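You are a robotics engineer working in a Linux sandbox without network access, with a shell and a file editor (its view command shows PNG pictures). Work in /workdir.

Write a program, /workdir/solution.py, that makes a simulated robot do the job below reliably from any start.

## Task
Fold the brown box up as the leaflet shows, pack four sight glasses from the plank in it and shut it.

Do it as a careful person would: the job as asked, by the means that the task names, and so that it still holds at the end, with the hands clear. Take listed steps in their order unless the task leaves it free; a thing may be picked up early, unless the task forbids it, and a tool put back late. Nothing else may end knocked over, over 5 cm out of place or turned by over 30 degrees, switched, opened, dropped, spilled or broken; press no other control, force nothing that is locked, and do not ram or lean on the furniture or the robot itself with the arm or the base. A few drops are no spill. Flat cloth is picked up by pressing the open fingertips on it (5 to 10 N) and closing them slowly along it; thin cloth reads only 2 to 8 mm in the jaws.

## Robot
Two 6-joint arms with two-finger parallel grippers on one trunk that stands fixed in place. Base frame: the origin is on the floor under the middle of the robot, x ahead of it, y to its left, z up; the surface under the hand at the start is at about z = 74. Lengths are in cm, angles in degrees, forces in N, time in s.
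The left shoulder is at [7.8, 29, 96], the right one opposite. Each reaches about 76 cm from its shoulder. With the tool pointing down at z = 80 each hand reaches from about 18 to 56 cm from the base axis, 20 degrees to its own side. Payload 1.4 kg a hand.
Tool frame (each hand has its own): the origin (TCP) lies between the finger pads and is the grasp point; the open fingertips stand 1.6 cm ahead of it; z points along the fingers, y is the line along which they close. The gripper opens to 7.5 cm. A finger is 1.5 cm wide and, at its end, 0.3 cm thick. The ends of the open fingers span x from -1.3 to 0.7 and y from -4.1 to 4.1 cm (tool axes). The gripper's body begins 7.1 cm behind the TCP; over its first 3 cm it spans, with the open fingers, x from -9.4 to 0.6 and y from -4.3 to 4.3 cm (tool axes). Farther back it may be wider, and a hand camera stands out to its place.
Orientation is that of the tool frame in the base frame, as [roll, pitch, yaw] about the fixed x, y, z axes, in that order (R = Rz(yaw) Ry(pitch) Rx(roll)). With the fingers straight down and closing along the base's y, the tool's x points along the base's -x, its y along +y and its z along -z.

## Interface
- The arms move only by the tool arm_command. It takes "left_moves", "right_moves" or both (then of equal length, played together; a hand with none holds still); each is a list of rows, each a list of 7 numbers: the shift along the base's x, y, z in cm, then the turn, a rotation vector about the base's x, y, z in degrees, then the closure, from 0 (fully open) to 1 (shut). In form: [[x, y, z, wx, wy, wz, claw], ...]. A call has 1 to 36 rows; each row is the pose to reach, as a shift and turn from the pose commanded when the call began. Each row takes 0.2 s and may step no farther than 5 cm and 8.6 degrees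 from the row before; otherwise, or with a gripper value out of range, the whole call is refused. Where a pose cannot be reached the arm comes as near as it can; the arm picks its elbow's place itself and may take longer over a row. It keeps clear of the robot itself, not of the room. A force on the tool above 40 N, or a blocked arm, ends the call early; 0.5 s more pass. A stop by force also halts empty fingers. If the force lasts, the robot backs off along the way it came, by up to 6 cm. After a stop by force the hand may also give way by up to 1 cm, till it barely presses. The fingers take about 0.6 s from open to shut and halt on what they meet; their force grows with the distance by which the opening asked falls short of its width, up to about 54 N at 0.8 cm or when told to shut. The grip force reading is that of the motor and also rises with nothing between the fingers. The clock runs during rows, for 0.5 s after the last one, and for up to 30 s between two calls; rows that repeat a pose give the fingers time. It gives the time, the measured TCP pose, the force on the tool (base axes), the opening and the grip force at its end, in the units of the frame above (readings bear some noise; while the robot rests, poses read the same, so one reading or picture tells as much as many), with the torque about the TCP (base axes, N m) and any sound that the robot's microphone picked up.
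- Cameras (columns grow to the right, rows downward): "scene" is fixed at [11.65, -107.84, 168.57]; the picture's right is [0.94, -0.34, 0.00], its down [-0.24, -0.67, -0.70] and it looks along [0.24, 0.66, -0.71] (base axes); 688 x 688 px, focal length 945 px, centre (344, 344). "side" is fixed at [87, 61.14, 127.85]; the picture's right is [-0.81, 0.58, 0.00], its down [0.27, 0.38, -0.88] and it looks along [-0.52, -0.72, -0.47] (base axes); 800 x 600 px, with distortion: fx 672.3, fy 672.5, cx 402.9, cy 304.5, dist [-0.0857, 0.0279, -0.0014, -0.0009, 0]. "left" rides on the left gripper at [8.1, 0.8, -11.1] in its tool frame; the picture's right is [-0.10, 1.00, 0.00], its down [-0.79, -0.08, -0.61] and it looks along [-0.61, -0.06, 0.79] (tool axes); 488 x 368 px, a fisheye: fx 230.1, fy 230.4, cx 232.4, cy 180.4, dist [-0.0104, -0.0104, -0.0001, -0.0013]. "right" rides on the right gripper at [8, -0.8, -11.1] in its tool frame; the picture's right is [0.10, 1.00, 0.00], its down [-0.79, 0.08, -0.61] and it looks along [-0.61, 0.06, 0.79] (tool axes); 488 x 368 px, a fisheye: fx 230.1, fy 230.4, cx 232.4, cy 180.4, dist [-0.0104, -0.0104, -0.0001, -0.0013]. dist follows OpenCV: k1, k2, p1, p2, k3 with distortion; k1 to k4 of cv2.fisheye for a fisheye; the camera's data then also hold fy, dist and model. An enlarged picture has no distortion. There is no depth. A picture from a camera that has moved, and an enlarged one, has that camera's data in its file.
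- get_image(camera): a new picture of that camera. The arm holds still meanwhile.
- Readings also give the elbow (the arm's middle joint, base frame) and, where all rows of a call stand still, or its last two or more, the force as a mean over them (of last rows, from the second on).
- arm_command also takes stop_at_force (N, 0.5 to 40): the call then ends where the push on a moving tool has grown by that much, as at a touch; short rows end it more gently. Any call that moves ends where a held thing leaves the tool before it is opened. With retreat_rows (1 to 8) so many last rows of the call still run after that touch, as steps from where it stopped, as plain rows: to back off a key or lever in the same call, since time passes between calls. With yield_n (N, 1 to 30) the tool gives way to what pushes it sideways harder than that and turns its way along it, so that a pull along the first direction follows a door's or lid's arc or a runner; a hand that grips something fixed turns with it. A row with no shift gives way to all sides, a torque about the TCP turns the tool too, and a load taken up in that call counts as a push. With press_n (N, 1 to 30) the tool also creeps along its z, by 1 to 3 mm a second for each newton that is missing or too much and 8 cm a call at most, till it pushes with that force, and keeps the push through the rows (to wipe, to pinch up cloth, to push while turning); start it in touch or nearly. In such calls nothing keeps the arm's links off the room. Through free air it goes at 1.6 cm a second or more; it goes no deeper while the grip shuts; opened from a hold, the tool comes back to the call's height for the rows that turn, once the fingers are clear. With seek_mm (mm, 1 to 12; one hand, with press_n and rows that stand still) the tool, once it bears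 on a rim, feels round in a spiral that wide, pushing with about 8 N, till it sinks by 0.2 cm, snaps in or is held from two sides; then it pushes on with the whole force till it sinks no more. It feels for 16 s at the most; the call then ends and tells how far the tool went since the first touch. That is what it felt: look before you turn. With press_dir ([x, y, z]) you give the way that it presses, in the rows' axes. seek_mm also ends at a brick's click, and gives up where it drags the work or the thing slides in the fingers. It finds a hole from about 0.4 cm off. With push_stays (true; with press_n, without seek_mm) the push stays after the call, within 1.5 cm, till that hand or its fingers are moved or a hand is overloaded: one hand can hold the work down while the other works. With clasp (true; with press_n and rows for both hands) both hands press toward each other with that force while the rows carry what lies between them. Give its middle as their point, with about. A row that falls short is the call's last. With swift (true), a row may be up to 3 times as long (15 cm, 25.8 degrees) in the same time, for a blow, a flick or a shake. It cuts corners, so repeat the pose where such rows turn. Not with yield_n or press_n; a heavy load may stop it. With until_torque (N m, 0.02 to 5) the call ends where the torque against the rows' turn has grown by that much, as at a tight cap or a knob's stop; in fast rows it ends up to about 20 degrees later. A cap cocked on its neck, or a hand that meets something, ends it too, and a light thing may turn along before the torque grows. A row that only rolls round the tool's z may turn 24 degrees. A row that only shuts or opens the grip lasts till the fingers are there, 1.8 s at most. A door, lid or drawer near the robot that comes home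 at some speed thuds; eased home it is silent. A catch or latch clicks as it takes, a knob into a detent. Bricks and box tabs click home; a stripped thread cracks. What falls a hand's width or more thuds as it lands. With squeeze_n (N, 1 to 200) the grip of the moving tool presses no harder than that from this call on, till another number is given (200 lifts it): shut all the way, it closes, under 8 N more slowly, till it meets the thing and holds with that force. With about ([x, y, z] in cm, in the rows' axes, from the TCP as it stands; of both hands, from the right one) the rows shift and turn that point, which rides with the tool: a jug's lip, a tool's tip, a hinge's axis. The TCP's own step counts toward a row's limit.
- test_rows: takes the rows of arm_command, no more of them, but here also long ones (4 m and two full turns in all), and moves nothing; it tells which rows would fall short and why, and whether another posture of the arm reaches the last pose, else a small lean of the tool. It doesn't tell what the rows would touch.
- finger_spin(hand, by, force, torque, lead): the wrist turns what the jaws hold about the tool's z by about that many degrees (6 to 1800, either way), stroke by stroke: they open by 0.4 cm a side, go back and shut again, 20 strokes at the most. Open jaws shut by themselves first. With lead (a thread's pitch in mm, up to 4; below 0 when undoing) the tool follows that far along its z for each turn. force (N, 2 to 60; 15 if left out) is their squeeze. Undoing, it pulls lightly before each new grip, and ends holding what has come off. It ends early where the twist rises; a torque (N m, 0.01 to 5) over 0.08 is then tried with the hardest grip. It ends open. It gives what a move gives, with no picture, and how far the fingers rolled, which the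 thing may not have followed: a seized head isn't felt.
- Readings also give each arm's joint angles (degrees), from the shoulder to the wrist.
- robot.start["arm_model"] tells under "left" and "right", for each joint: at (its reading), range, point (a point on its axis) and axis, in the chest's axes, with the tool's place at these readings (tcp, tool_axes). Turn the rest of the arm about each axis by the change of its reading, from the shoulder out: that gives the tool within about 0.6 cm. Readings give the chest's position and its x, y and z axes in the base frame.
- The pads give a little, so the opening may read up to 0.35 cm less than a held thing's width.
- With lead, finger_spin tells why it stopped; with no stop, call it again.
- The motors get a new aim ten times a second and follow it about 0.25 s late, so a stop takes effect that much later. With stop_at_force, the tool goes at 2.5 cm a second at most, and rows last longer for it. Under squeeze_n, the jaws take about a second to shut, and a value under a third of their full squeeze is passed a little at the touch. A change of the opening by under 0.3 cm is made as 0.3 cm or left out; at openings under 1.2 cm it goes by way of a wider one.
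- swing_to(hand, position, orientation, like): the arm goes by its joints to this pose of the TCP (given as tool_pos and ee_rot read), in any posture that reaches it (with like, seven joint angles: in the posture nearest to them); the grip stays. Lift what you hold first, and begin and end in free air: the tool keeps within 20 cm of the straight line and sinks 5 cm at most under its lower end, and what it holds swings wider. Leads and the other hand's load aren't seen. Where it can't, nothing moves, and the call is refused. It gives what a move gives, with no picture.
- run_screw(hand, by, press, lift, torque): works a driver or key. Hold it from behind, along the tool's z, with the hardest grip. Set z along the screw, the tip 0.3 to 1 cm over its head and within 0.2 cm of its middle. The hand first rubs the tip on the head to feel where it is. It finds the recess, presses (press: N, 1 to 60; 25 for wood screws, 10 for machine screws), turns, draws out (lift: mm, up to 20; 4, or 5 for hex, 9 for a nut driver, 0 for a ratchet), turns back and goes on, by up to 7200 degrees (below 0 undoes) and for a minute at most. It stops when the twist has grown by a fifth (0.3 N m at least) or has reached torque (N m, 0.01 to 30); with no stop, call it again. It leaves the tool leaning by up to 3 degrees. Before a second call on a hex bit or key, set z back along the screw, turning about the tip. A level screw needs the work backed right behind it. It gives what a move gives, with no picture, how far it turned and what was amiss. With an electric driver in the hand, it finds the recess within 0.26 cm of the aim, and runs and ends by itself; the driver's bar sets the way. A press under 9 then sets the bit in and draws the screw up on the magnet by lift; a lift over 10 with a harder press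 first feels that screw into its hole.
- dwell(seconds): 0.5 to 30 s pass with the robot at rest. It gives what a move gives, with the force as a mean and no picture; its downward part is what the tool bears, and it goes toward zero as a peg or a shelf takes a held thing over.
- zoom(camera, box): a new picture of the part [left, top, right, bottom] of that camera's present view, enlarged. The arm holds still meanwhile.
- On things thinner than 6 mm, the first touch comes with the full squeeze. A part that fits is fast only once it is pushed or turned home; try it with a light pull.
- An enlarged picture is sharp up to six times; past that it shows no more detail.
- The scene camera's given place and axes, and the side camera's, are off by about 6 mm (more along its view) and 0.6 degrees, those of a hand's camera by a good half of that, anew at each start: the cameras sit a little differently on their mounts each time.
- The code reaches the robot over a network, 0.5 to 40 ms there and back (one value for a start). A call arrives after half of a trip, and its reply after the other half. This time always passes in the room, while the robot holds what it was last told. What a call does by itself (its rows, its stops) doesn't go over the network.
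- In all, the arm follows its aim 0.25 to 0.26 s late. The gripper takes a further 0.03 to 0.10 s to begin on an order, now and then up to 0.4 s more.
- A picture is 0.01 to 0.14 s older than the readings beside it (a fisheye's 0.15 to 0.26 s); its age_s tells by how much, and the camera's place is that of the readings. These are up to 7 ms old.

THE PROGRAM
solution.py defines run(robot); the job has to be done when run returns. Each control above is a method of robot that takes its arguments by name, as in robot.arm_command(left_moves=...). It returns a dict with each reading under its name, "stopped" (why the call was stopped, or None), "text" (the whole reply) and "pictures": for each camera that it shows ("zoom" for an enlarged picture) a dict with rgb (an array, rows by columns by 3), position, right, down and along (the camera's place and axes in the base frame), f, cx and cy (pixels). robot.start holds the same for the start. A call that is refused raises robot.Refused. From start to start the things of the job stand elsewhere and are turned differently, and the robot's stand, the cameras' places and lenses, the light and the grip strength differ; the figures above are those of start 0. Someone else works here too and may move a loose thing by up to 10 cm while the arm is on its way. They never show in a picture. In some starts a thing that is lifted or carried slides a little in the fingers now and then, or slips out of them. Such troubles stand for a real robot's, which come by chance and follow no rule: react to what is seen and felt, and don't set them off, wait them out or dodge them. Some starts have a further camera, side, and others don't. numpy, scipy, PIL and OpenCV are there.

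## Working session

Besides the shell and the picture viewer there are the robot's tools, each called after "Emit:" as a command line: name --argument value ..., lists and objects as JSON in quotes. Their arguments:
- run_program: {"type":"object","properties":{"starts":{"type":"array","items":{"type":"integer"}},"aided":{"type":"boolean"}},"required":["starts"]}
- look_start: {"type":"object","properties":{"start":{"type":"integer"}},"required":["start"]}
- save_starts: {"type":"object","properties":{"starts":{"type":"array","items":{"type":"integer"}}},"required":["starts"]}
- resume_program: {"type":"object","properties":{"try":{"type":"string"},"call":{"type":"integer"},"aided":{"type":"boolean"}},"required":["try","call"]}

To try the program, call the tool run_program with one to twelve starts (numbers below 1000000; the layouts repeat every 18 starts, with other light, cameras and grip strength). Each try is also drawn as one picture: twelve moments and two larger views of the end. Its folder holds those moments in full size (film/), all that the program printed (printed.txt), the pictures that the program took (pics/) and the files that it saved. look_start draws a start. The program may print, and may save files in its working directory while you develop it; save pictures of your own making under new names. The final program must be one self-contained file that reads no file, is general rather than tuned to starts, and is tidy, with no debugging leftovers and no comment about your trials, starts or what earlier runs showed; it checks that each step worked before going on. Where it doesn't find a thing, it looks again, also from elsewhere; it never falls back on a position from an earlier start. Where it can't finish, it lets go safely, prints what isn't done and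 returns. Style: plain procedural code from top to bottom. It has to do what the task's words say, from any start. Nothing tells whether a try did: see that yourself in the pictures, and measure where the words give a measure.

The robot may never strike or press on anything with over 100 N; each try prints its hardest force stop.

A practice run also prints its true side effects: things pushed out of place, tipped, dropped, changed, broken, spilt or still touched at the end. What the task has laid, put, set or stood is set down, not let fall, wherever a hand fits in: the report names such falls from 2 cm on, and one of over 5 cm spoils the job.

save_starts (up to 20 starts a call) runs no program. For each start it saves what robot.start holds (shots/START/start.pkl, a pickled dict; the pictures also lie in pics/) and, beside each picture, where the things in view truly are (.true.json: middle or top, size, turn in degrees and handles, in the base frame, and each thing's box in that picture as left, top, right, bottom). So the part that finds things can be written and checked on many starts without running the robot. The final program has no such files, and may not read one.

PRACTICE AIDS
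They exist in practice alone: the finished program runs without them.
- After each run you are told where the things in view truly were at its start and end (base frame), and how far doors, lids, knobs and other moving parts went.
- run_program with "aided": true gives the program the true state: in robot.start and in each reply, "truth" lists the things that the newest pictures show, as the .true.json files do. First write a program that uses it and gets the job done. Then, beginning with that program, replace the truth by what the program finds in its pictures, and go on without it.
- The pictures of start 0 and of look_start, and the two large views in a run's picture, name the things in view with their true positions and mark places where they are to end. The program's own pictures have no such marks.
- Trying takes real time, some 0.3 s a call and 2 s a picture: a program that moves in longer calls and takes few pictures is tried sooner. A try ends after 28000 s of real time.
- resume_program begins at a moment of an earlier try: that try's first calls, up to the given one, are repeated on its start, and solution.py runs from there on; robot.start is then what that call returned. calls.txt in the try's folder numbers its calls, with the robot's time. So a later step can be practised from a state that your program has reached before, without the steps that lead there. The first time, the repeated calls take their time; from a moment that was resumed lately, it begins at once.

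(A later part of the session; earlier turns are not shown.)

```bash
cd /workdir && cat p4.py
```

```text
# ------------------------------------------------------------------------------------ taking hold and moving the box

def spot(u, v, z, T=None, F=None, **more):
    """A waypoint whose place, tool axes and force are given in the box frame."""
    B = box_frame(S.box)[0]
    return dict(p=point(u, v, z), **{key: B @ x for key, x in (('R', T), ('F', F)) if x is not None}, **more)


def finger_toward(R, way, w):
    """The fingertip that lies toward a direction, as a point of the tool."""
    return np.sign(R[:, 1] @ way) * w / 2 * EY


def outward(hand, p):
    """The azimuth from an arm's base to a point of the room."""
    return np.degrees(np.arctan2(*(p - BASE[hand])[1::-1]))


def approach(hand, waypoint_for, **unknown):
    """Hover at a waypoint that is tied to the box, look, and follow if the box is no longer where it was."""
    for _ in range(4):
        waypoint = waypoint_for()
        hover(hand, waypoint)
        see(**unknown)
        if norm(waypoint_for()['p'] - waypoint['p']) < 2:
            return
    raise Trouble('the box does not stay where it is')


def pinch(hand, u, v, turns, z, thickness):
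    """Take hold of a wall from above, in the first of these turns of the tool that suits the arm."""
    T = choose(hand, lambda T: [spot(u, v, height, T, w=4.5) for height in (z, 8)], turns)
    for _ in range(3):
        approach(hand, lambda: spot(u, v, 8, T, w=4.5))
        move(hand, spot(u, v, 7, T), spot(u, v, z), STILL, step=2)
        trim(hand)
        move(hand, dict(w=0, n=7), squeeze_n=200)
        if grip(hand) < 30:
            move(hand, dict(w=opening(hand) + 1.2, n=3), dict(w=0, n=5))
        show('pinch', hand)  # dev
        if holds(hand, thickness):
            return
        let_go(hand)
    raise Trouble('the fingers do not get hold of the wall')


def holds(hand, thickness):
    return thickness / 3 < opening(hand) < thickness + .5


def pinch_side(hand, s, v, angle=85, leans=(25, 10, 35, 0, 45)):
    u, camera = s * (8.25 + 1.5 * cosd(S.box[SIDES[s]])), 270 if hand == 'right' else 90
    pinch(hand, u, v, [tool(camera, (camera + 180, lean), (90 + 90 * s, 90 - angle)) for lean in leans], 1.4, CARD)


def pinch_front(hand):
    pinch(hand, 0, 8.35, [tool(180, (0, lean)) for lean in (25, 15, 35, 5, 45)], 1.6, 3 * CARD)


def carried(hand, states):
    """Waypoints that take the box, which the hand holds, through these states; the last becomes the box's."""
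    (B, origin), aim = box_frame(S.box), S.aim[hand]
    waypoints = []
    for state in states:
        start = S.box
        for t in (1 / 3, 2 / 3, 1):
            S.box = {**start, **{key: start[key] + t * (state[key] - start[key]) for key in state}}
            waypoints.append(spot(*(aim['p'] - origin) @ B, B.T @ aim['R']))
    return waypoints


def tipped_back(box, angle):
    """The state of a box that stood like this and is tipped about the back wall's crease."""
    B, origin = box_frame(box)
    crease = np.array([0, -8.68, CARD / 2])
    return frame_numbers(B @ rot(EX, angle), origin + B @ (crease - rot(EX, angle) @ crease))


def free_place(x, y, psi=None):
    """The place nearest to a wished one that the box can slide to without meeting anything; psi None: no turn."""
    B, origin = box_frame(S.box)
    rim = (in_room(S.box, RIM[::5], RIM_PANEL[::5]) - origin) @ B
    now = np.array([S.box['x'], S.box['y'], S.box['psi']])
    turns = [now[2]] if psi is None else psi + np.arange(-20, 31, 5)
    places = np.array([now, *product(x + np.arange(-7, 9), y + np.arange(-15, 6), turns)])
    path = np.linspace(now, places, 5)
    room = clearance(rim[rim[:, 2] < 4] @ np.swapaxes(rot(UP, path[..., 2]), -1, -2) + path[:, :, None]).min(-1)
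    lack = (np.linspace(np.minimum(room[0], 2.5) - .5, 2, 5) - room).clip(0).max(0)
    off = norm((places - [x, y, now[2] if psi is None else psi]) * [1, .7, .2])
    too_near = x - 1 - places[:, 0]
    too_far = places[:, 0] + 8.25 * cosd(places[:, 2]) - 14 * sind(places[:, 2]) - S.edge - 37
    cost = off + 3 * too_near.clip(0) + 3 * too_far.clip(0) + 15 * lack
    return dict(zip(('x', 'y', 'psi'), places[np.argmin(cost)]))


def is_near(place, shift=2.5):
    return norm([place[key] - S.box[key] for key in 'xy']) < shift and abs(place['psi'] - S.box['psi']) < 7


def drag_blank(x, y, near):
    """Slide the flat blank with the open fingertips pressed on its base."""
    for _ in range(3):
        if is_near(free_place(x, y), near):
            return
        a = outward('right', point(0, -2, 0)) - S.box['psi']
        T = choose('right', lambda T: [spot(0, -2, z, T) for z in (0, 7)],
                   [tool(270), *(tool(a + 180, (a, lean)) for lean in (15, 30, 45))])
        approach('right', lambda: spot(0, -2, 7, T, w=OPEN))
        place = free_place(x, y)
        shift = np.array([place['x'] - S.box['x'], place['y'] - S.box['y'], 0])
        land('right', point(0, -2, CARD), box_frame(S.box)[0] @ T)
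        press('right', 9)
        aim = S.aim['right']
        move('right', dict(F=aim['F'] - 5 * shift / (norm(shift) + .1)), dict(p=aim['p'] + shift), step=.7)
        lift('right')
        S.box.update(place)
        see()


def shift_box(x, y, psi):
    """Slide the box by its near wall, unless it is close enough to the place."""
    if is_near(free_place(x, y, psi)):
        return
    stand_by('left')
    pinch_side('right', -1, -2)
    move('right', *carried('right', [free_place(x, y, psi)]), step=1.5, turn=4)
    trim('right')
    let_go('right')
    see()


# ------------------------------------------------------------------------------------------------- the side walls
# The open hand stands across a crease. The inner finger pins the card down while the hand closes and rolls about
# that fingertip, so that the outer finger swings the flap up by its edge.

LEVEL = -2.2  # the roll at which one fingertip stands on the card and the other on the table


def rolled(s, roll, span, **more):
    """A waypoint that rolls the right hand about its inner fingertip, its camera staying on the side it is on."""
    R = facing(90 * np.sign(S.aim['right']['R'][:, 0] @ vector(0, 1, 0)), (90 - 90 * s, roll))
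    return dict(R=R, at=finger_toward(R, vector(-s, 0, 0), span), **more)


def stand_over(s, v, mirrored=False):
    """Hover across a side crease, with the camera toward the end of the box that suits the arm; tells which."""
    def waypoint(end, roll=5, z=7.5):
        return spot(s * 8, v * -end if mirrored else v, z, tool(90 * end, (90 - 90 * s, roll)), w=OPEN)

    end = choose('right', lambda end: [waypoint(end), waypoint(end, -5, 0), waypoint(end, 36, 2)], (-1, 1), 6)
    approach('right', lambda: waypoint(end))
    return end


def prise_wall(s, end):
    """Give a flat wall its first bend, by the edge of an ear."""
    hand, out, newtons, roll = 'right', vector(s, 0, 0), 24, LEVEL - 3
    way = rolled(s, roll, -OPEN)
    land(hand, point(s * 13, end * 11.3, 0), way['R'], way['at'])
    press(hand, 7, 2)
    move(hand, dict(F=S.aim[hand]['F'] + 4 * out), dict(p=S.aim[hand]['p'] - 1.4 * out), step=.3)
    press(hand, newtons)
    while roll < LEVEL + 6 and load_centre(hand) @ out > 1.5:
        roll += .6
        move(hand, rolled(s, roll, -OPEN, F=keep_pressing(hand, newtons)))
    steer_by(hand, ZERO)
    while S.aim[hand]['w'] > 5.6 and grip(hand) < 11:
        move(hand, dict(w=S.aim[hand]['w'] - .35, F=keep_pressing(hand, newtons)), squeeze_n=200)
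    steer_by(hand, rolled(s, 0, opening(hand) + .6)['at'])
    S.aim[hand]['w'] = 0.
    text = f'prise level {roll:.1f} w {opening(hand)} g {grip(hand)}'  # dev
    for more, push in ((11, 4), (22, 4), (33, 0)):
        way = rolled(s, roll + more, opening(hand) + .4, F=keep_pressing(hand, newtons) + push * out)
        through = move(hand, way, turn=6, squeeze_n=14)
        text += f' {opening(hand)}/{force(hand)[2]:.0f}'  # dev
        if not through or opening(hand) < 4:
            break
    print(text)  # dev


def bend_wall(s, end, deepest):
    """Bend a wall that stands off the table farther, well past upright if it stands high enough to be pushed over."""
    hand, angle, newtons, roll = 'right', S.box[SIDES[s]], 21, 36
    gap = min(4.5, 6.5 - 4.23 * cosd(angle))
    way = rolled(s, 0, OPEN + .6)
    land(hand, point(s * (7.95 - gap), 2 * end, CARD), way['R'], way['at'])
    press(hand, newtons)
    while S.aim[hand]['w'] > gap + .6 and grip(hand) < 7:
        w = S.aim[hand]['w'] - .35
        move(hand, rolled(s, 0, w + .6, w=w, F=keep_pressing(hand, newtons)))
    S.aim[hand]['w'] = 0.
    text = f'bend {angle:.0f} gap {gap:.1f} w {opening(hand)}'  # dev
    for step, push in ((10, 5), (23, 0), (roll, 0)):
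        way = rolled(s, step, opening(hand) + .2, F=keep_pressing(hand, newtons) + vector(s * push, 0, 0))
        if not move(hand, way, turn=5, squeeze_n=12):
            return
        text += f' {opening(hand)}/{force(hand)[2]:.0f}'  # dev
    if angle > 20:
        S.aim[hand]['w'], least = opening(hand), (gap - .4) * sind(deepest) / sind(deepest - roll - 2)
        for w in np.linspace(opening(hand), least, max(2, int((opening(hand) - least) / .45) + 1))[1:]:
            if not move(hand, rolled(s, roll, w + .6, F=keep_pressing(hand, newtons), w=w, n=2), squeeze_n=35):
                return
            text += f' {opening(hand)}/{force(hand)[2]:.0f}'  # dev
        wait(8)
    print(text, end=' '), peek('held')  # dev


def raise_wall(s):
    """Work a side wall up stroke by stroke, looking across at it after each."""
    name, deepest, stuck = SIDES[s], 150, False
    for _ in range(12):
        angle = S.box[name]
        if angle > 76 - (deepest - 150) / 3:
            return
        flat = angle < (14 if stuck else 6)
        if flat and s < 0:
            drag_blank(max(27, S.edge + 2.5) + 13 * cosd(S.box['psi']) + 11.3 * abs(sind(S.box['psi'])), -18, 2)
        else:
            drag_blank(max(39 + 2 * s, S.edge + 10), -18, 3.5)
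        end = stand_over(s, -11 if flat else -3, True)
        if flat:
            prise_wall(s, end)
        else:
            bend_wall(s, end, deepest)
            deepest += 5 * (angle > 50)
        S.aim['right']['w'] = opening('right')
        move('right', rolled(s, 18, OPEN + .6, F=6 * UP, n=4, w=OPEN),
             rolled(s, 14, OPEN + .6, F=ZERO, p=S.aim['right']['p'] + 6.5 * UP), squeeze_n=200)
        hover('right', choose('right', lambda way: [way], [
            spot(s * u, 3 * end, 7.5, tool(90 * end, (90 - 90 * s, roll)), w=OPEN)
            for u, roll in ((0, 30), (0, 20), (3, 30), (3, 15), (6, 10))]))
        S.box[name + ' back ear'] = 2.
        see({name: 15, name + ' back ear': 5}, {name: (8, 30, 55, 80)})
        stuck = not flat and S.box[name] < angle + 3
    raise Trouble(f'the {name} side wall does not stand')


def raise_side_walls():
    stand_by('left')
    raise_wall(-1)
    if S.box['far'] < 6:
        shift_box(max(42, S.edge + 10), -18, -6)
    raise_wall(1)
```

```bash
cd /workdir && cat p5.py
```

```text
# ------------------------------------------------------------------------------------------- the ears and the front

EARS = {'far back ear': (1, -1), 'near back ear': (-1, -1), 'near front ear': (-1, 1), 'far front ear': (1, 1)}
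EAR_IN = 66  # the least angle of an ear that has gone in


def sweep_ear(hand, name):
    """Swing an ear in with the pad of an open finger, which lifts it a little where it has to pass onto the base."""
    (s, end), w = EARS[name], 3.6
    angles = np.linspace(min(0, S.box[name]), 155 + 5 * end, 11)

    def waypoint(T, angle, up=0, off=0):
        normal = np.array([s * cosd(angle), end * sind(angle), 0])
        behind = off + 1.2 * abs(sind(angle)) + .7 * max(0, -cosd(angle))
        u, v, _ = 4.1 * np.array([-s * sind(angle), end * cosd(angle), 0]) + behind * normal
        z, push = np.interp(angle, (45, 105, 150), (1.2, 2, 1.3)), np.interp(angle, (0, 15, 155), (0, 1.5, 4))
        at = finger_toward(T, s * EX, w)
        z += max(0, 2 * T[2] @ at - .3)  # the other finger has to clear the base
        return spot(s * 8.55 + u, end * 8.33 + v, z + up, T, push * normal, w=w, at=at)

    T = choose(hand, lambda T: [waypoint(T, angle, up, 1.5 * (angle <= 0)) for angle in angles[::5] for up in (0, 5.7)],
               [tool(90 * end - yaw, (-90 * end, lean), (90 + 90 * s, side))
                for side, yaw, lean in product((8, -4, -15), (0, 10, -10, 20), (33, 40, 26))], 3)
    print(['T', name[:8], fs(T[2, 1:], 2)])  # dev
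    hover(hand, waypoint(T, angles[0], 5.7, 1.7))
    move(hand, waypoint(T, angles[0], 0, 1.9), *(waypoint(T, angle) for angle in angles), dict(n=4), step=1)
    show('ear', hand), peek('bent')  # dev
    move(hand, waypoint(T, 110), waypoint(T, 95, 5.7), step=2)
    S.box[name] = 85.


def turn_ears_in():
    """One hand holds a side wall while the other swings in the ears that are still out."""
    out = [name for name in EARS if S.box[name] < EAR_IN]
    if not out or S.box['front'] > 40:
        return
    for hand, s, v, names in (('right', -1, 6, ('far back ear', 'near back ear')),
                              ('left', -1, -5, ('near front ear',)), ('left', 1, -5, ('far front ear',))):
        if set(names) & set(out):
            shift_box(max(39.5, S.edge + 9), -17, -3)
            stand_by(hand)
            pinch_side(OTHER[hand], s, v, 83, (36, 29, 42, 20))
            for name in names:
                if name in out:
                    sweep_ear(hand, name)
            stand_by(hand)
            let_go(OTHER[hand])
    take_stock(*EARS)
    if min(S.box[name] for name in EARS) < EAR_IN:
        raise Trouble('an ear has not gone in')


def roll_front():
    """Tip the box back, get a finger under the inner wall, and roll it up, over and down between the side walls."""
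    hand, u = 'left', -4

    def waypoint(side, v, z, lean=45, w=0., Fv=0, Fz=0):
        return spot(u, v, z, tool(180, (0, side), (270, lean)), (0, Fv, Fz), w=w, at=-w / 2 * EY)

    def arc(angle, push):
        c, s = cosd(angle), sind(angle)
        return dict(waypoint(side, 8.65 + 7 * c, 7 * s, 45, 0, push * s, -push * c), n=3)

    shift_box(max(39.5, S.edge + 9), -17, -3)
    pinch_side('right', 1, -4, 83)
    side = choose(hand, lambda side: [waypoint(side, 20.5, 3.9), waypoint(side, 8.3, 1.4, 0)], (34, 28, 22), 2)
    flat = dict(S.box)
    up = carried('right', [tipped_back(flat, 18)])
    down = [dict(carried('right', [tipped_back(flat, angle)])[-1], n=3) for angle in (12, 6, 0)]
    hover(hand, waypoint(side, 21.5, 10))
    move('right', *up, turn=3)
    move(hand, waypoint(side, 20.5, 3.9))
    trim(hand)
    move(hand, waypoint(side, 15, 3.5), step=1)
    move_hands({hand: [arc(angle, 2) for angle in (34, 44, 54)], 'right': down})
    for angle in (66, 78, 90):
        move(hand, arc(angle, 3), step=.8)
        if (here(hand) - S.aim[hand]['p']) @ vector(0, 1, 0) > 1:
            move(hand, waypoint(side, 18, 8))
            raise Trouble('the front wall does not come up')
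    move('right', spot(8.25, -4, 1.4, R=rot(vector(0, 1, 0), -8) @ S.aim['right']['R']))
    peek('90'), show('', hand)  # dev
    move(hand, waypoint(side, 6.9, 7.6, 38, 4.4, 3, 2), waypoint(side, 5.5, 6.5, 30, 5.2, 2, 3), step=.6, turn=4)
    for way in ((5, 4.9, 22, 5.1, 1, 5), (5, 3.4, 12, 4.3, 1, 5), (5.5, 2.1, 3, 3.4, 1, 5), (6.3, 1.4, 0, 2.4, 1, 4)):
        move(hand, waypoint(side, *way), step=.6, turn=4)
    move(hand, spot(u, 8.3, 1.4, F=ZERO, w=0., at=ZERO, n=5), dict(n=3), squeeze_n=200)
    peek('shut'), show('', hand)  # dev
    if not holds(hand, 3 * CARD):
        raise Trouble('the inner wall has not rolled over the ears')
    let_go('right')
    S.box.update({name: 90. for name in EARS if 'front' in name}, front=90., top=75., inner=105., far=88., near=88.)


def tabs_home():
    return S.heard.count('click') >= 2


def click_tabs():
    """Press the front wall's ridge down while the left hand squeezes the inner wall's tabs into their slots."""
    stand_by('right')
    move('left', *carried('left', [free_place(max(39.5, S.edge + 10), -14, -5)]), step=1.5, turn=4)
    trim('left')
    for u, v, newtons in ((6.5, 7.9, 19), (6, 8.2, 25), (5, 7.7, 28)):
        see()
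        T = choose('right', lambda T: [spot(u, v, z, T, w=0) for z in (4.3, 7)],
                   [tool(270, (90, lean), (180, side)) for side, lean in product((10, 18), (2, 10, 18, 26))])
        hover('right', spot(u, v, 7, T, w=0.))
        move('right', spot(u, v, 5.4))
        touch_down('right', TABLE + 4.8)
        press('right', newtons)
        for squeeze in (15, 40, 40):
            if not tabs_home():
                move('left', dict(w=1.6, n=3))
                move('left', dict(w=0., n=6), squeeze_n=squeeze)
                peek(f'sq {squeeze}'), show('', 'right')  # dev
        if tabs_home():
            move('left', dict(w=2.5, n=3))
            press('right', 23, 2)
            wait(4)
            peek('sunk'), show('', 'right')  # dev
        lift('right')
        stand_by('right')
        if tabs_home():
            return let_go('left')
    raise Trouble('the tabs of the inner wall have not clicked home')


def make_front():
    if not tabs_home():
        if S.retries and S.box['front'] < 40:
            S.box.update({name: min(S.box[name], EAR_IN - 1) for name in EARS if 'front' in name})
        turn_ears_in()
        roll_front()
        click_tabs()
    S.box.update({name: 90. for name in EARS if 'front' in name}, front=90., top=86., inner=94., far=89., near=89.)


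# ------------------------------------------------------------------------------------- the lid's wings and its tuck

FLAPS = {  # where the fingertips take a flap in the flat drawing, how far it is rolled, the tool's camera and heading
    'far wing': (10, -25.35, 120, ((180, 90), (165, 75))),
    'near wing': (-10, -25.35, 120, ((0, 90), (345, 75), (155, 65), (140, 50))),
    'tuck': (0, -30.85, 112, ((145, 55), (135, 45)))}
CREASED, UPRIGHT = 30, 70  # the least angles that the tuck and the wings are to keep
PROPPED = dict(x=1, y=1, z=.7, psi=3, pitch=3, roll=3, back=3, lid=2)


def propped(stance):
    """The box frame for a stance: the place x, y, z of the front wall's foot, then psi and pitch."""
    B = rot(UP, stance[..., 3]) @ rot(EX, -stance[..., 4])
    return B, stance[..., :3] + TABLE * UP - 8.8 * B[..., 1]


def at_flap(name, T, angle, back=0, **more):
    """A waypoint that takes a flap by its faces, or stands back from that."""
    R, t = panel_frames(dict(S.box, **{name: angle}))[name]
    return dict(p=t + R @ ([*FLAPS[name][:2], CARD / 2] - back * T[:, 2]), R=R @ T, **more)


def best_stance(name):
    """The stance of the tray in the left hand, and the right tool's turn, that leave most room to roll a flap."""
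    (B0, origin0), most = box_frame(S.box), FLAPS[name][2]
    card = (in_room(S.box, RIM[::12], RIM_PANEL[::12]) - origin0) @ B0

    def merit(stances, T):
        B, origin = propped(stances)
        rooms = []
        for hand, waypoints in (('left', [S.aim['left']]), ('right', [at_flap(name, T, *x) for x in (
                (0, 5.5), (0, 0), (most / 2, 0), (.75 * most, 0), (most, 0), (60, 5.5))])):
            p, R = tip_poses(waypoints)
            q = motors_for(hand, origin[:, None] + (p - origin0) @ B0 @ np.swapaxes(B, 1, 2), B[:, None] @ B0.T @ R)
            rooms.append(reach_room(hand, q).min(1))
            if hand == 'left':
                body = balls(hand, q[:, 0], 1)[:, 16:, 2] - BALL_RADIUS[16:]
                rooms.append(3 * (body.min(1) - TABLE - 2.5))
        points = origin[:, None] + card @ np.swapaxes(B, 1, 2)
        beside = np.where(points[..., 2] < TABLE + 4, clearance(points), S.edge + 38 - points[..., 0])
        rooms += [4 * (beside.min(1) - .5), 1.5 * shelf_gap(points).min(1)]
        return np.min(rooms, 0)

    chance, found = np.random.default_rng(0), []
    for (camera, heading), z in product(FLAPS[name][3], (.3, 5.5)):
        T = tool(camera, (heading, 90))
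        low, high = np.array([(34, -20, z, -65, 22), (54, 2 + z, z, 10, 55)])
        stances = chance.uniform(low, high, (500, 5))
        for scatter in (.08, .04, .02):
            best = stances[np.argsort(-merit(stances, T))[:8]]
            stances = np.clip(best + scatter * (high - low) * chance.normal(size=(20, 8, 5)), low, high).reshape(-1, 5)
        room = merit(best[:1], T)[0]
        found.append((min(room, 4.5) - z / 2.5 + room / 50, best[0], T, room))
    print(name, max(found, key=lambda f: f[0])[3].round(1), max(found, key=lambda f: f[0])[1].round(0), max(found, key=lambda f: f[0])[2][:, 0].round(1))  # dev
    return max(found, key=lambda f: f[0])[1:3]


def take_stance(stance):
    """Move the tray in the left hand to a stance, with the lid well off the table on the way."""
    now = np.array([*point(0, 8.8, 0) - TABLE * UP, S.box['psi'], S.box['pitch']])
    up, over = now.copy(), stance.copy()
    up[2] = over[2] = max(now[2], stance[2], .6)
    up[4], over[4] = max(now[4], 22), max(stance[4], 22)
    move('left', *carried('left', [frame_numbers(*propped(x)) for x in (up, over, stance)]), step=2.5, turn=6)
    trim('left')


def crease_flap(name):
    """Take a flap of the raised lid by its faces and roll it about its crease."""
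    hand, most = 'right', FLAPS[name][2]
    park(hand)
    stance, T = best_stance(name)
    take_stance(stance)
    watch(hand, at_flap(name, T, 0)['p'], range(180, 300, 20), (35, 50, 20), (22, 28))
    if not holds('left', 3 * CARD):
        raise Trouble('the box has slipped out of the fingers')
    see(PROPPED, cameras=(*HANDS, 'scene'))
    hover(hand, at_flap(name, T, 0, 5.5, w=7.))
    move(hand, at_flap(name, T, 0), step=1.5)
    trim(hand)
    move(hand, dict(w=0., n=7), squeeze_n=25)
    show(name, hand)  # dev
    move(hand, *(at_flap(name, T, angle) for angle in np.linspace(0, most, 9)[1:]), turn=6)
    rolled_over = holds(hand, CARD)
    peek('rolled')  # dev
    move(hand, *(at_flap(name, T, angle) for angle in (97, 79, 61)))
    move(hand, dict(w=2.5, n=3), at_flap(name, T, 61, 5.5))
    S.box[name] = 56. * rolled_over


def crease_lid(names):
    """The left hand props the tray on its front edge, lid up, where the right hand can roll the lid's flaps."""
    place = free_place(max(38, S.edge + 11), -12, -8)
    pinch_front('left')
    try:
        for name in names * 2:
            if S.box[name] < CREASED:
                crease_flap(name)
    finally:
        park('right')
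        if holds('left', 3 * CARD):
            foot = [place['x'], place['y'], 0] + 8.8 * rot(UP, place['psi'])[:, 1]
            take_stance(np.array([*foot, place['psi'], 0]))
        S.box.update(z=0., pitch=0., roll=0., back=0., lid=0.)
        let_go('left')
    stand_by('left')


def flatten_wing(s):
    """Press a creased wing over flat on the lid, so that it springs back no farther than upright."""
    hand, name, newtons = 'right', SIDES[s] + ' wing', 22
    stand_over(s, -22)
    way = rolled(s, 10, OPEN)
    land(hand, point(s * 3.3, -22, CARD), way['R'], way['at'], 5)
    press(hand, newtons)
    for push, part in ((3, ((6.4, 19), (5.3, 30))), (0, ((4.1, 36), (3.2, 36))), (0, ((2.6, 31), (2.1, 19), (2, 5)))):
        F = keep_pressing(hand, newtons) + vector(s * push, 0, 0)
        if not move(hand, *(rolled(s, roll, w, w=w, F=F, n=2) for w, roll in part), squeeze_n=30):
            break
    wait(1.5)
    peek('held')  # dev
    move(hand, rolled(s, 30, 3, w=3., F=8 * UP, n=2), rolled(s, 30, OPEN, w=OPEN, n=4),
         dict(p=S.aim[hand]['p'] + 7 * UP, F=ZERO), squeeze_n=200)
    S.box[name] = 95.


def fold_lid_flaps():
    flat = [name for name in FLAPS if S.box[name] < CREASED]
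    if flat:
        crease_lid(flat)
    for s in (-1, 1):
        if CREASED <= S.box[SIDES[s] + ' wing'] < UPRIGHT:
            flatten_wing(s)
    take_stock(*FLAPS)
    if min(S.box['far wing'] - UPRIGHT, S.box['near wing'] - UPRIGHT, S.box['tuck'] - CREASED) < -3 * S.retries:
        raise Trouble('a flap of the lid has sprung back')
    S.box.update({'far wing': 95., 'near wing': 95., 'tuck': 55.})


def bend_back_wall():
    """Tip the tray back over its back wall, which stays raised a little afterwards."""
    if S.box['back'] < 15:
        pinch_front('right')
        flat = dict(S.box)
        move('right', *carried('right', [tipped_back(flat, angle) for angle in (27, 54, 80)]), turn=6)
        peek('pitched')  # dev
        move('right', *carried('right', [tipped_back(flat, angle) for angle in (54, 27, 0)]), turn=7)
        let_go('right')
        S.box['back'] = 24.
        take_stock('back')
    if S.box['back'] < 15:
        raise Trouble('the back wall has sprung back')
```

```bash
cd /workdir && cat p6.py p7.py; cat all.sh mk.py dbg.py l.sh
```

```text
# -------------------------------------------------------------------------------------------------------- packing

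PLACES = np.array([(3.3, -3.4), (-3.3, -3.4), (3.3, 3.1), (-3.3, 3.1),  # the best first
                   *product(np.arange(-4, 4.1, .5), np.arange(-4, 3.6, .5))])
GRASP_HEIGHT = .55  # of the fingertips over what a glass stands on
CARRY_HEIGHT = 5.3  # of a glass's foot over the table
CIRCLE = rot(UP, np.arange(0, 360, 10))[:, :, 0]
FINGER_EDGES = np.vstack([np.linspace((x, y, 0), (far, y, -7), 18)
                          for y in (-3.3, 3.3) for x, far in ((.6, .6), (0, -3.5), (-.8, -7.8))])


def in_box_frame(points):
    B, origin = box_frame(S.box)
    return (np.reshape(points, (-1, 3)) - origin) @ B


def survey_glasses():
    """Where the glasses stand that are well inside the box, and where the others do."""
    watch('left', point(0, 6, 2), (110, 125, 140, 95), (65, 55), (36, 42))
    views = see(dict(back=5))
    park('left')
    views += look('scene')
    packed = [g for g in find_glasses(views, CARD) if (np.abs(in_box_frame(g)[0, :2] + [0, .5]) < 5.1).all()]
    others = [g for g in find_glasses(views, PLANK_HEIGHT) if all(norm(g - p) > 3.5 for p in packed)]
    print('glasses', in_box_frame(packed)[:, :2].round(1).tolist(), np.round(others, 1).tolist())  # dev
    return packed, others


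def at_glass(foot, R, height=0, **more):
    """A waypoint at which the hand holds a glass that stands at this foot, or above that."""
    return dict(p=foot + (GRASP_HEIGHT + height) * UP, R=R, **more)


def way_of_carrying(foot, goal, others):
    """The hand, and its turns at a glass and at its place in the box, that leave most room with the glass level."""
    rim = in_room(S.box, RIM, RIM_PANEL)
    rings = [g + GLASS_HEIGHT / 2 * UP + GLASS_RADIUS * CIRCLE for g in others]
    things = cKDTree(np.vstack([rim[rim[:, 2] > TABLE + 1], *rings]))
    offsets = np.arange(-90, 91, 10)

    def best_turn(hand, lean, p):
        R = rot(UP, outward(hand, p) + offsets) @ tool(180, (0, lean))
        q = np.array([motors_for(hand, p + (GRASP_HEIGHT + height) * UP, R) for height in (0, 7)])
        body = (things.query(balls(hand, q[0], 6))[0] - BALL_RADIUS)[:, 16:].min(1)
        fingers = things.query(p + GRASP_HEIGHT * UP + FINGER_EDGES @ np.swapaxes(R, 1, 2))[0].min(1)
        room = np.min([reach_room(hand, q).min(0), 2 * body, 4 * fingers - 1], 0).clip(max=3) - np.abs(offsets) / 200
        return room.max(), R[np.argmax(room)]

    ways = []
    for hand, lean in product(HANDS, range(12, 56, 5)):
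        rooms, turns = zip(*(best_turn(hand, lean, p) for p in (foot, goal)))
        ways.append((min(rooms) - lean / 100 + (hand == 'left'), hand, *turns))
    return max(ways, key=lambda way: way[0])[1:]


def glass_near(hand, foot):
    """The foot of the glass that the hand's camera sees nearest to a place, if there is one close by."""
    view, = look(hand)
    around = CIRCLE * (GLASS_RADIUS + .6)
    for floor in (PLANK_HEIGHT, CARD, 0):
        found = [g - GLASS_HEIGHT / 2 * UP for g in find_glasses([view], floor) if norm(g - foot) < 4]
        for g in found:
            packed = np.abs(in_box_frame(g)[0, :2]).max() < 8
            on_table = sample(view['table'], to_pixels(view, view['camera'], g + around)).mean() > .35
            if floor == (CARD if packed else 0 if on_table else PLANK_HEIGHT):
                return g
    return None


def holds_glass(hand):
    return 4.4 < opening(hand) < 5.8 and grip(hand) > 8


def close_in(hand, foot, R):
    """Hover over a glass and look from close by where its foot is; None if there is no glass."""
    for _ in range(3):
        hover(hand, at_glass(foot, R, 7, w=OPEN))
        expected, foot = foot, glass_near(hand, foot)
        if foot is None or norm(foot - expected) < 1.5:
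            break
    return foot


def pick_glass(hand, foot, R):
    """Take a glass and lift it; tells whether the hand has it."""
    glass_truth(foot)  # dev
    move(hand, at_glass(foot, R, 2.5), STILL, step=2)
    trim(hand, 2)
    move(hand, at_glass(foot, R), STILL, step=1)
    trim(hand, 1)
    move(hand, dict(w=0., n=7), squeeze_n=25)
    show('glass', hand)  # dev
    if holds_glass(hand):
        move(hand, at_glass(foot, R, TABLE + CARRY_HEIGHT - foot[2]), STILL, step=2)
        trim(hand, 1)
    return holds_glass(hand)


def set_glass(hand, place, R):
    """Carry the glass over its place in the box, look again, and set it down unless it has got lost."""
    for _ in range(3):
        goal = point(*place, CARD)
        move(hand, at_glass(goal, R, CARRY_HEIGHT - CARD), STILL, step=2.5, turn=6)
        trim(hand, 2)
        if not holds_glass(hand):
            return
        see()
        if norm(point(*place, CARD) - goal) < .8:
            move(hand, at_glass(goal, R, 1), step=1.2)
            move(hand, at_glass(goal, R), STILL, step=.4)
            show('set', hand)  # dev
            return
    raise Trouble('the box does not stay where it is')


def pack_glasses():
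    in_vain = []
    for _ in range(10):
        packed, others = survey_glasses()
        if len(packed) >= 4:
            return
        others = [g for g in others if all(norm(g - miss) > 2 for miss in in_vain)]
        if not others:
            raise Trouble('there is no further glass to be seen')
        gaps = cdist(PLACES, [(99, 99), *in_box_frame(packed)[:, :2]]).min(1)
        place = PLACES[np.argmax(np.minimum(gaps, 2 * GLASS_RADIUS + .6))]
        glass, *others = sorted(others, key=lambda g: norm(g - BASE['left']) * (np.abs(in_box_frame(g)).max() > 9))
        foot = glass - GLASS_HEIGHT / 2 * UP
        hand, R, R_in_box = way_of_carrying(foot, point(*place, CARD), others + packed)
        foot = close_in(hand, foot, R)
        if foot is None:
            in_vain.append(glass)
        elif pick_glass(hand, foot, R):
            set_glass(hand, place, R_in_box)
        let_go(hand, max(6.2, opening(hand)))
        if hand == 'right':
            stand_by(hand)
    raise Trouble('the four glasses are not all in the box')


# ------------------------------------------------------------------------------------------------ shutting the lid

ON_TOP = tool(165, (75, 25))  # the right tool's turn on the lid once that is nearly down


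def on_lid(angle, distance, T):
    """A waypoint on the outer face of the lid, at this angle to the upright back wall."""
    return spot(0, -8.68 + distance * sind(angle) - .25 * cosd(angle),
                4.5 + distance * cosd(angle) + .25 * sind(angle), T)


def swing_lid(angle, distance):
    """Push the lid on to an angle with the right fingertips, this far from its crease."""
    move('right', on_lid(angle, distance, tool(165, (75, max(25, 45 - angle / 4)))), step=.7)
    trim('right', 1)
    peek(f'L{angle}'), show('', 'right')  # dev
    if norm(force('right')) > 24:
        raise Trouble('the lid jams')


def raise_lid():
    """The left hand keeps the box from sliding while the right one gets under the lid and stands the back wall up."""
    stop = tool(180, (270, 50))
    stand_by('right')
    approach('left', lambda: spot(0, 12, 8, stop, w=0.), spread=dict(back=5))
    move('left', spot(0, 11, 3.6), STILL)
    trim('left')
    move('left', spot(0, 9, 3.6), step=1)
    trim('left')
    T = choose('right', lambda T: [spot(0, v, z, T, w=0.) for v, z in ((-35, 10), (-33, 2.2), (-27.5, 2.2))],
               [tool(a + 90, (a, lean)) for lean in (55, 48) for a in (60, 45, 75, 30, 90, 105)], 1.6)
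    hover('right', spot(0, -35, 10, T, w=0.))
    move('right', spot(0, -33, 2.2), STILL)
    trim('right')
    move('right', spot(0, -27.5, 2.2), spot(0, -27, 6), spot(0, -23, 10), spot(0, -15, 9), step=1.5)
    move('right', spot(0, -11, 7.5, tool(165, (75, 45))), spot(0, -9, 7.5), step=1)
    trim('right', 1)
    peek('up'), show('', 'right')  # dev
    for angle, distance in ((20, 4), (40, 5.5), (55, 7.5), (68, 9.5), (75, 10)):
        swing_lid(angle, distance)


def tuck_in():
    """The left fingers push the tuck's edge in over the front wall, and the lid is brought down behind them."""
    guide = choose('left', lambda T: [spot(0, v, 5.3, T, w=0.) for v in (11.5, 7)],
                   [tool(180, (0, side), (270, lean)) for lean in (20, 28, 36) for side in (0, 15, 30)])
    move('left', spot(0, 12, 4), spot(0, 11.8, 5.4, guide), STILL)
    trim('left')
    move('left', spot(0, 9.3, 5.4), spot(0, 8.3, 5.4, F=(0, 3, 1)), step=.5)
    move('left', spot(0, 6.9, 5.3), step=.4)
    trim('left', 1)
    peek('guided'), show('', 'left'), show('', 'right')  # dev
    swing_lid(79, 10.2)
    move_hands({'left': [spot(0, 7.4, 5.2, n=3)], 'right': [dict(on_lid(82, 10.3, ON_TOP), n=3)]})
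    trim('right', 1)
    move('left', spot(0, 11, 6, F=ZERO), spot(0, 13, 8), step=1)


def press_lid():
    """Press the lid home, and hold it there while its creases settle."""
    swing_lid(85, 10.8)
    swing_lid(88, 11.3)
    move('right', on_lid(90, 11.6, ON_TOP), step=.4)
    press('right', 12, 2)
    peek('pressed'), show('', 'right')  # dev
    wait(10)
    lift('right', 14)


def shut_lid():
    if S.box['back'] + S.box['lid'] < 160:
        raise_lid()
        tuck_in()
    else:
        approach('right', lambda: dict(on_lid(68, 10, ON_TOP), w=0.))
    press_lid()
    S.box.update({name: 90. for name in PANELS if name != 'base'}, back=88.)
    for hand in HANDS:
        stand_by(hand)
    views = see(dict(lid=12, back=2))
    if S.box['back'] + S.box['lid'] < 175.5 or credit(views, dict(S.box, tuck=10.)) > credit(views, S.box):
        raise Trouble('the lid is not shut with its tuck inside')


# -------------------------------------------------------------------------------------------------- the whole job

STEPS = (  # what is to be done, how, and the panels that a failed try may leave at any angle
    ('find the flat box', calibrate, ()),
    ('raise the side walls', raise_side_walls, ('near', 'far')),
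    ('turn the ears in', turn_ears_in, tuple(EARS)),
    ('roll the front wall over and click it home', make_front, ('front', 'top', 'inner', *EARS)),
    ("fold the lid's wings and tuck", fold_lid_flaps, tuple(FLAPS)),
    ('bend the back wall', bend_back_wall, ('back',)),
    ('pack four sight glasses', pack_glasses, ('back',)),
    ('shut the lid', shut_lid, ('back', 'lid', 'tuck')))


def withdraw():
    """Set down a glass that is being held, open both hands and lift them off the work."""
    for hand in HANDS:
        take_over(hand, S.aim[hand]['w'])
        with suppress(Trouble, S.robot.Refused):
            if holds_glass(hand):
                move(hand, dict(p=np.r_[here(hand)[:2], TABLE + GRASP_HEIGHT]), step=.4, stop_at_force=10)
            let_go(hand, min(OPEN, opening(hand) + 2))


def succeeds(step, panels):
    """Try a step a few times, with a fresh look at the box after each try that fails."""
    for S.retries in range(4):
        try:
            if S.retries and panels:
                take_stock(*panels)
            step()
            return True
        except (Trouble, S.robot.Refused) as trouble:
            print('Trouble:', trouble)
            print([f'{f.name}:{f.lineno}' for f in traceback.extract_tb(trouble.__traceback__)][1:]), peek('trouble')  # dev
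            withdraw()
    return False


def run(robot):
    begin(robot)
    for i, (_, step, panels) in enumerate(STEPS):
        if not succeeds(step, panels):
            print('Not done:', '; '.join(task for task, _, _ in STEPS[i:]))
            return
    print('The box is folded, packed and shut.')
#!/bin/bash
# all.sh [-r RUN@CALL] [first step number] [last]
cd /workdir; pre=(); while [[ $1 == -* ]]; do pre+=("$1" "$2"); shift 2; done
./mk.py "${pre[@]}" $(seq ${1:-0} ${2:-7})
#!/usr/bin/env python3
"""mk.py [-r checkpoint] [-x extra.py] step step ...   |   mk.py final"""
import pickle,sys,glob,base64,zlib,os
os.chdir('/workdir'); a=sys.argv[1:]
src=''.join(open(f).read() for f in sorted(glob.glob('p[1-9].py')))
if a!=['final']:
    res={}; extra=''
    while a and a[0] in ('-r','-x'):
        if a[0]=='-r':
            run,call=a[1].split('@'); call=int(call); f=max(g for g in glob.glob(f'runs/{run}/cp*') if int(g.split('/cp')[1][:4])<=call); s,d=pickle.load(open(f,'rb'))
            if int(f.split('/cp')[1][:4])<call:
                o=pickle.load(open(f'runs/{run}/look{call:04d}.pkl','rb')); s['box']=o['box']; s.update(o.get('state',{'retake':1})); d.update(calls=call,T=o['T'])
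            when=float(next(l for l in open(f'runs/{run}/calls.txt') if l.split()[0]==str(call)).split()[1]); print(f,when); res[when]=base64.b64encode(zlib.compress(pickle.dumps((s,d)))).decode()
        else: extra+=open(a[1]).read()
        a=a[2:]
    src+=open('dbg.py').read()+extra+f'DEV={a!r}\nRESUME={res!r}\n'
if a==['final']: src=''.join(l for l in src.splitlines(True) if not l.rstrip().endswith('# dev'))
compile(src,'solution.py','exec'); open('solution.py','w').write(src)


# ================================================================================================ development hooks
import pickle, base64, zlib, time as _time, traceback, re as _re
np.set_printoptions(precision=2,suppress=True,linewidth=170)
NAMES={'left side':'far','right side':'near','left front ear':'far front ear','right front ear':'near front ear','left back ear':'far back ear','right back ear':'near back ear','front wall':'front','wall top':'top','inner wall':'inner','back wall':'back','lid':'lid','lid flap':'tuck','left lid wing':'far wing','right lid wing':'near wing'}
ABBR={'far':'F','near':'N','far front ear':'Ffe','near front ear':'Nfe','far back ear':'Fbe','near back ear':'Nbe','front':'fr','top':'top','inner':'in','back':'bk','lid':'lid','tuck':'tk','far wing':'Fw','near wing':'Nw'}
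D=SimpleNamespace(glasses=[],calls=0,T={},fresh={},looks=0,side=True,quiet=set(),last={})
def fs(v,n=1): return ' '.join(f'{x:.{n}f}' for x in v)
def where(): return ' '.join(f'{f.name}:{f.lineno}' for f in traceback.extract_stack() if 'solution' in f.filename and f.name not in ('where','move','move_hands','g','run','<lambda>'))
_print=print
def print(*a,**k):
    with open('log.txt','a') as f: _print(*a,**k,file=f)
class Spy:
    def __init__(s,robot): s.robot=robot; s.start=robot.start; s.Refused=robot.Refused
    def __getattr__(s,name):
        f=getattr(s.robot,name)
        def g(**k):
            D.calls+=1; r=f(**k)
            if name=='get_image':
                D.glasses=[t for t in r.get('truth') or [] if t['name']=='sight glass']
                for t in r.get('truth') or []: D.T[t['name'].replace('brown box ','')]={**t,'when':S.reading['time']}
            if name=='arm_command':
                if r['stopped']: print('   STOP',D.calls,r['stopped'][:60],where())
                if r.get('heard'): print('   heard',r['heard'],where())
                for key in r:
                    if 'out of reach' in key: print('   SHORT',key,str(r[key])[:150],where())
            open('trace.txt','a').write(f"{D.calls} {name} {where()} "+(' | '.join(f"{h[0]} {fs(r[h+'_tool_pos'])} F {fs(r[h+'_contact_force'],0)} w {r[h+'_opening']} g {r[h+'_finger_force']}" for h in HANDS) if 'left_tool_pos' in r else '')+'\n')
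            return r
        return g
def true_state(fresh=True):
    T={k:t for k,t in D.T.items() if not fresh or t['when']>=S.reading['time']-.01}; x={}
    if 'brown box' in T: t=T['brown box']; x.update(x=t['centre'][0],y=t['centre'][1],psi=t['yaw']%360-180,tilt=t['tilt'])
    for k,n in NAMES.items():
        if k in T: x[n]=T[k]['now']
    return x
def peek(tag,picture=True):
    if picture and D.T:
        try: S.robot.get_image(camera='side' if D.side else 'scene')
        except S.robot.Refused: D.side=False; S.robot.get_image(camera='scene')
    x=true_state(); o=[]
    if 'x' in x: o.append(f"box {x['x']} {x['y']} {x['psi']:.0f}"+(f" tilt {x['tilt']}" if x['tilt'] else f" (e {S.box['x']-x['x']:.2f} {S.box['y']-x['y']:.2f} {S.box['psi']-x['psi']:.1f})"))
    for n,a in ABBR.items():
        if n in x and (abs(x[n]-D.last.get(n,0))>2.5 or (not picture and abs(x[n]-S.box[n])>6)):
            o.append(f'{a} {x[n]:.0f}'+(f'({S.box[n]:.0f})' if not picture else '')); D.last[n]=x[n]
    if not D.T: o.append(f"est {fs([S.box[k] for k in ('x','y','psi')])}")
    print('==',tag,f"#{D.calls} t{S.reading['time']:.0f}",*o)
def show(tag,h):
    B,o=box_frame(S.box); a=S.aim[h]
    print(f'  {tag} {h[0]}',fs(B.T@(here(h)-o),2),'|e',fs(B.T@(here(h)-a['p'])),'|r',fs(B.T@rotvec(pose(h)[1]@a['R'].T),0),'|F',fs(B.T@force(h),0),'|',opening(h),grip(h))
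_look=look
def look(*names):
    views=_look(*names); D.looks+=1
    pickle.dump(dict(views=[(v['name'],v['picture']) for v in views],reading={k:v for k,v in S.reading.items() if k not in ('text','pictures','truth')},box=dict(S.box),state={k:v for k,v in vars(S).items() if k not in ('robot','reading','clear','box')},error=S.error,true=true_state(),stale=true_state(False),T=D.T,glasses=D.glasses,where=where()),open(f'look{D.calls:04d}.pkl','wb'))
    return views
_see=see
def see(*a,**k):
    views=_see(*a,**k); peek('see '+where().split()[-2],False); return views
def checkpoint(tag):
    pickle.dump(({k:v for k,v in vars(S).items() if k not in ('robot','reading')},vars(D)),open(f'cp{D.calls:04d}_{tag}.pkl','wb'))
def run(robot):
    begin(Spy(robot))
    if RESUME:
        s,d=pickle.loads(zlib.decompress(base64.b64decode(RESUME[min(RESUME,key=lambda t:abs(t-robot.start['time']))]))); vars(S).update(s); vars(D).update(d)
        S.retries=0
        if s.get('retake'): [take_over(h,opening(h)) for h in HANDS]; del S.retake
    for step in DEV:
        t=_time.process_time()
        try:
            if step.isdigit():
                _,f,panels=STEPS[int(step)]; step=f.__name__
                if not succeeds(f,panels): raise Trouble('gave up')
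            else: exec(step,globals())
        except Trouble as e:
            _print('TROUBLE',e); print('TROUBLE',e,[f'{f.name}:{f.lineno}' for f in traceback.extract_tb(e.__traceback__)][2:]); peek('end'); return
        print('--',step[:40],f"done #{D.calls} t{S.reading['time']:.0f} cpu {_time.process_time()-t:.0f}"); checkpoint(_re.sub(r'\W','',step)[:24])
def glass_truth(foot):
    g=[np.array(t['centre']) for t in D.glasses]
    if g: e=foot+UP-min(g,key=lambda x:norm(x-foot)); print('glass error',fs(e,2),end=' ')
#!/bin/bash
# l.sh RUN [grep pattern]
cd /workdir; for d in runs/$1*; do echo "## $d"; grep -v "== see approach" $d/log.txt | grep -E "${2:-.}" | cut -c1-${3:-170}; done
```

```bash
cd /workdir && ls -d runs/103* && for d in runs/103*; do echo "## $d"; grep -n -A1 -E "^== (90|shut) " $d/log.txt | head -6 | cut -c1-190; done
```

```text
runs/103_start36
runs/103_start38
runs/103_start40
runs/103_start41
runs/103_start42
runs/103_start43
runs/103_start45
runs/103_start46
runs/103_start47
runs/103_start48
runs/103_start49
runs/103_start50
## runs/103_start36
57:== 90 #453 t635 box 37.9 -19.7 -8 tilt 4 F 92 fr 91 top 3
58-   l -4.32 9.02 6.33 |e -0.3 0.4 -0.7 |r 1 0 0 |F -2 3 -0 | 0.0 41.4
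59:== shut #460 t645 box 38.5 -21.8 -5 (e 0.10 1.57 -3.6) Ffe 110 Nfe 110 top 78
60-   l -0.23 6.50 4.67 |e 3.8 -1.8 3.3 |r -4 -10 2 |F -1 1 20 | 0.0 41.6
--
71:== 90 #516 t736 box 38.3 -15.9 -8 tilt 1 F 90 fr 80 bk 3
## runs/103_start38
59:== 90 #513 t686 box 38.3 -17.3 -4 tilt 1 F 89 fr 91 top 5 in 3
60-   l -4.30 8.64 6.85 |e -0.3 -0.0 -0.2 |r -0 0 -0 |F -2 4 1 | 0.0 27.6
61:== shut #520 t696 box 38.6 -17.4 -5 tilt 1 N 89 top 68 in 112
62-   l -3.62 8.24 1.32 |e 0.4 -0.1 -0.1 |r -0 -1 0 |F 0 -3 4 | 0.88 23.7
## runs/103_start40
72:== 90 #640 t839 box 37.5 -25.2 2 (e 0.27 0.40 -1.5) F 91 fr 88 top 5 in 3
73-   l -4.26 8.53 7.02 |e -0.3 -0.1 0.0 |r -0 0 -0 |F -0 3 1 | 0.0 43.4
74:== shut #647 t848 box 37.6 -25.3 2 (e 0.17 0.50 -1.5) N 88 top 69 in 111
75-   l -3.72 8.00 1.74 |e 0.3 -0.3 0.3 |r -1 -1 0 |F 2 -5 9 | 0.85 55.1
## runs/103_start41
70:== 90 #576 t768 box 38.0 -13.0 -19 tilt 3 F 92 Nfe 90 fr 90 bk 3
71-   l -4.56 8.95 6.38 |e -0.6 0.3 -0.6 |r 1 1 1 |F -1 3 -1 | 0.0 39.3
--
76:== shut #583 t777 box 38.3 -15.7 -17 (e -0.51 2.25 -2.9) N 84 Ffe 121 Nfe 113 top 79
77-   l -3.11 6.33 5.01 |e 0.0 0.0 0.0 |r 0 0 0 |F -7 5 13 | 0.84 0.0
--
## runs/103_start42
78:== 90 #681 t915 box 38.8 -15.8 -4 tilt 4 F 92 fr 91 bk 3
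79-   l -4.58 9.40 5.92 |e -0.6 0.7 -1.1 |r 2 2 0 |F -1 4 -2 | 0.0 45.2
--
84:== shut #688 t924 box 39.9 -18.2 -1 (e -0.38 1.35 -3.3) N 85 Ffe 114 Nfe 114 top 82
85-   l -3.19 6.19 5.20 |e 0.0 0.0 0.0 |r 0 0 0 |F -6 2 13 | 0.0 0.0
--
## runs/103_start43
71:== 90 #639 t824 box 36.2 -19.6 -4 tilt 1 F 88 Nfe 89 fr 88 top 6 in 4
72-   l -3.93 8.50 7.23 |e 0.1 -0.2 0.2 |r -1 -0 -0 |F -2 3 2 | 0.0 41.8
73:== shut #646 t832 box 36.5 -19.7 -4 tilt 1 N 89 top 70 in 110
74-   l -3.50 8.06 1.64 |e 0.5 -0.2 0.2 |r -0 -1 1 |F 2 -2 7 | 0.84 53.8
## runs/103_start45
75:== 90 #655 t859 box 37.8 -20.7 -3 tilt 1 F 89 fr 91 top 6 in 4
76-   l -4.08 8.69 6.91 |e -0.1 0.0 -0.1 |r -0 -0 0 |F -0 3 1 | 0.0 38.0
77:== shut #662 t869 box 38.1 -21.1 -4 tilt 1 N 90 top 68 in 112
78-   l -3.34 8.08 1.70 |e 0.7 -0.2 0.3 |r -1 -2 1 |F 1 -2 5 | 0.84 56.9
## runs/103_start46
70:== 90 #495 t708 box 39.3 -19.8 4 (e -0.06 0.61 -0.9) F 90 fr 86 top 4 in 3 bk 4
71-   l -3.76 8.81 6.77 |e 0.2 0.2 -0.2 |r 0 -0 0 |F -1 4 2 | 0.0 26.3
72:== shut #502 t718 box 39.4 -19.8 4 (e -0.16 0.61 -0.9) N 88 Nfe 90 fr 90 top 71 in 109
73-   l -3.37 8.05 1.42 |e 0.6 -0.2 0.0 |r -0 -1 0 |F 1 -5 4 | 0.88 28.3
## runs/103_start47
73:== 90 #658 t858 box 36.4 -19.6 -1 (e 1.15 -0.16 -1.9) F 90 fr 91 top 6 in 4
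74-   l -3.96 8.71 7.00 |e 0.0 0.1 -0.0 |r -0 -0 -0 |F -1 5 1 | 0.0 41.5
75:== shut #665 t868 box 36.4 -19.8 -1 (e 1.15 0.04 -1.9) N 88 top 68 in 112
76-   l -3.53 8.42 1.37 |e 0.5 0.1 -0.0 |r 0 -1 1 |F 1 -2 6 | 0.85 36.0
## runs/103_start48
55:== 90 #410 t593 box 38.6 -20.9 3 (e 0.82 -0.07 -1.5) F 89 fr 89 top 4
56-   l -3.85 8.89 6.84 |e 0.1 0.2 -0.2 |r 0 0 0 |F -1 3 2 | 0.0 34.9
57:== shut #417 t602 box 38.7 -21.0 3 (e 0.72 0.03 -1.5) N 89 top 70 in 110
58-   l -3.27 8.37 1.61 |e 0.7 0.1 0.2 |r -0 -2 1 |F 0 -3 8 | 0.84 51.0
## runs/103_start49
62:== 90 #561 t738 box 38.1 -20.5 -5 (e 1.18 0.73 0.3) F 89 fr 90 top 6 in 4
63-   l -4.01 8.37 7.37 |e -0.0 -0.3 0.4 |r -1 -1 -0 |F 0 1 0 | 0.0 41.8
--
67:== shut #571 t751 box 38.1 -20.4 -5 (e 1.18 0.63 0.3) N 87 top 57 in 122
68-   l -3.48 8.22 1.43 |e 0.5 -0.1 0.0 |r 0 -2 -0 |F 1 -4 -0 | 0.84 39.4
## runs/103_start50
62:== 90 #528 t716 box 39.0 -14.2 -8 (e 0.51 -0.09 -1.0) F 89 Ffe 99 Nfe 94 fr 91 top 8 in 6
63-   l -3.71 8.49 7.18 |e 0.3 -0.2 0.2 |r -1 -1 -0 |F -2 4 2 | 0.0 32.0
64:== shut #535 t726 box 39.2 -14.6 -8 (e 0.31 0.31 -1.0) N 90 Ffe 90 Nfe 90 top 69 in 111
65-   l -3.19 8.13 1.82 |e 0.8 -0.2 0.4 |r 0 -2 1 |F -0 -1 5 | 0.88 23.1
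```

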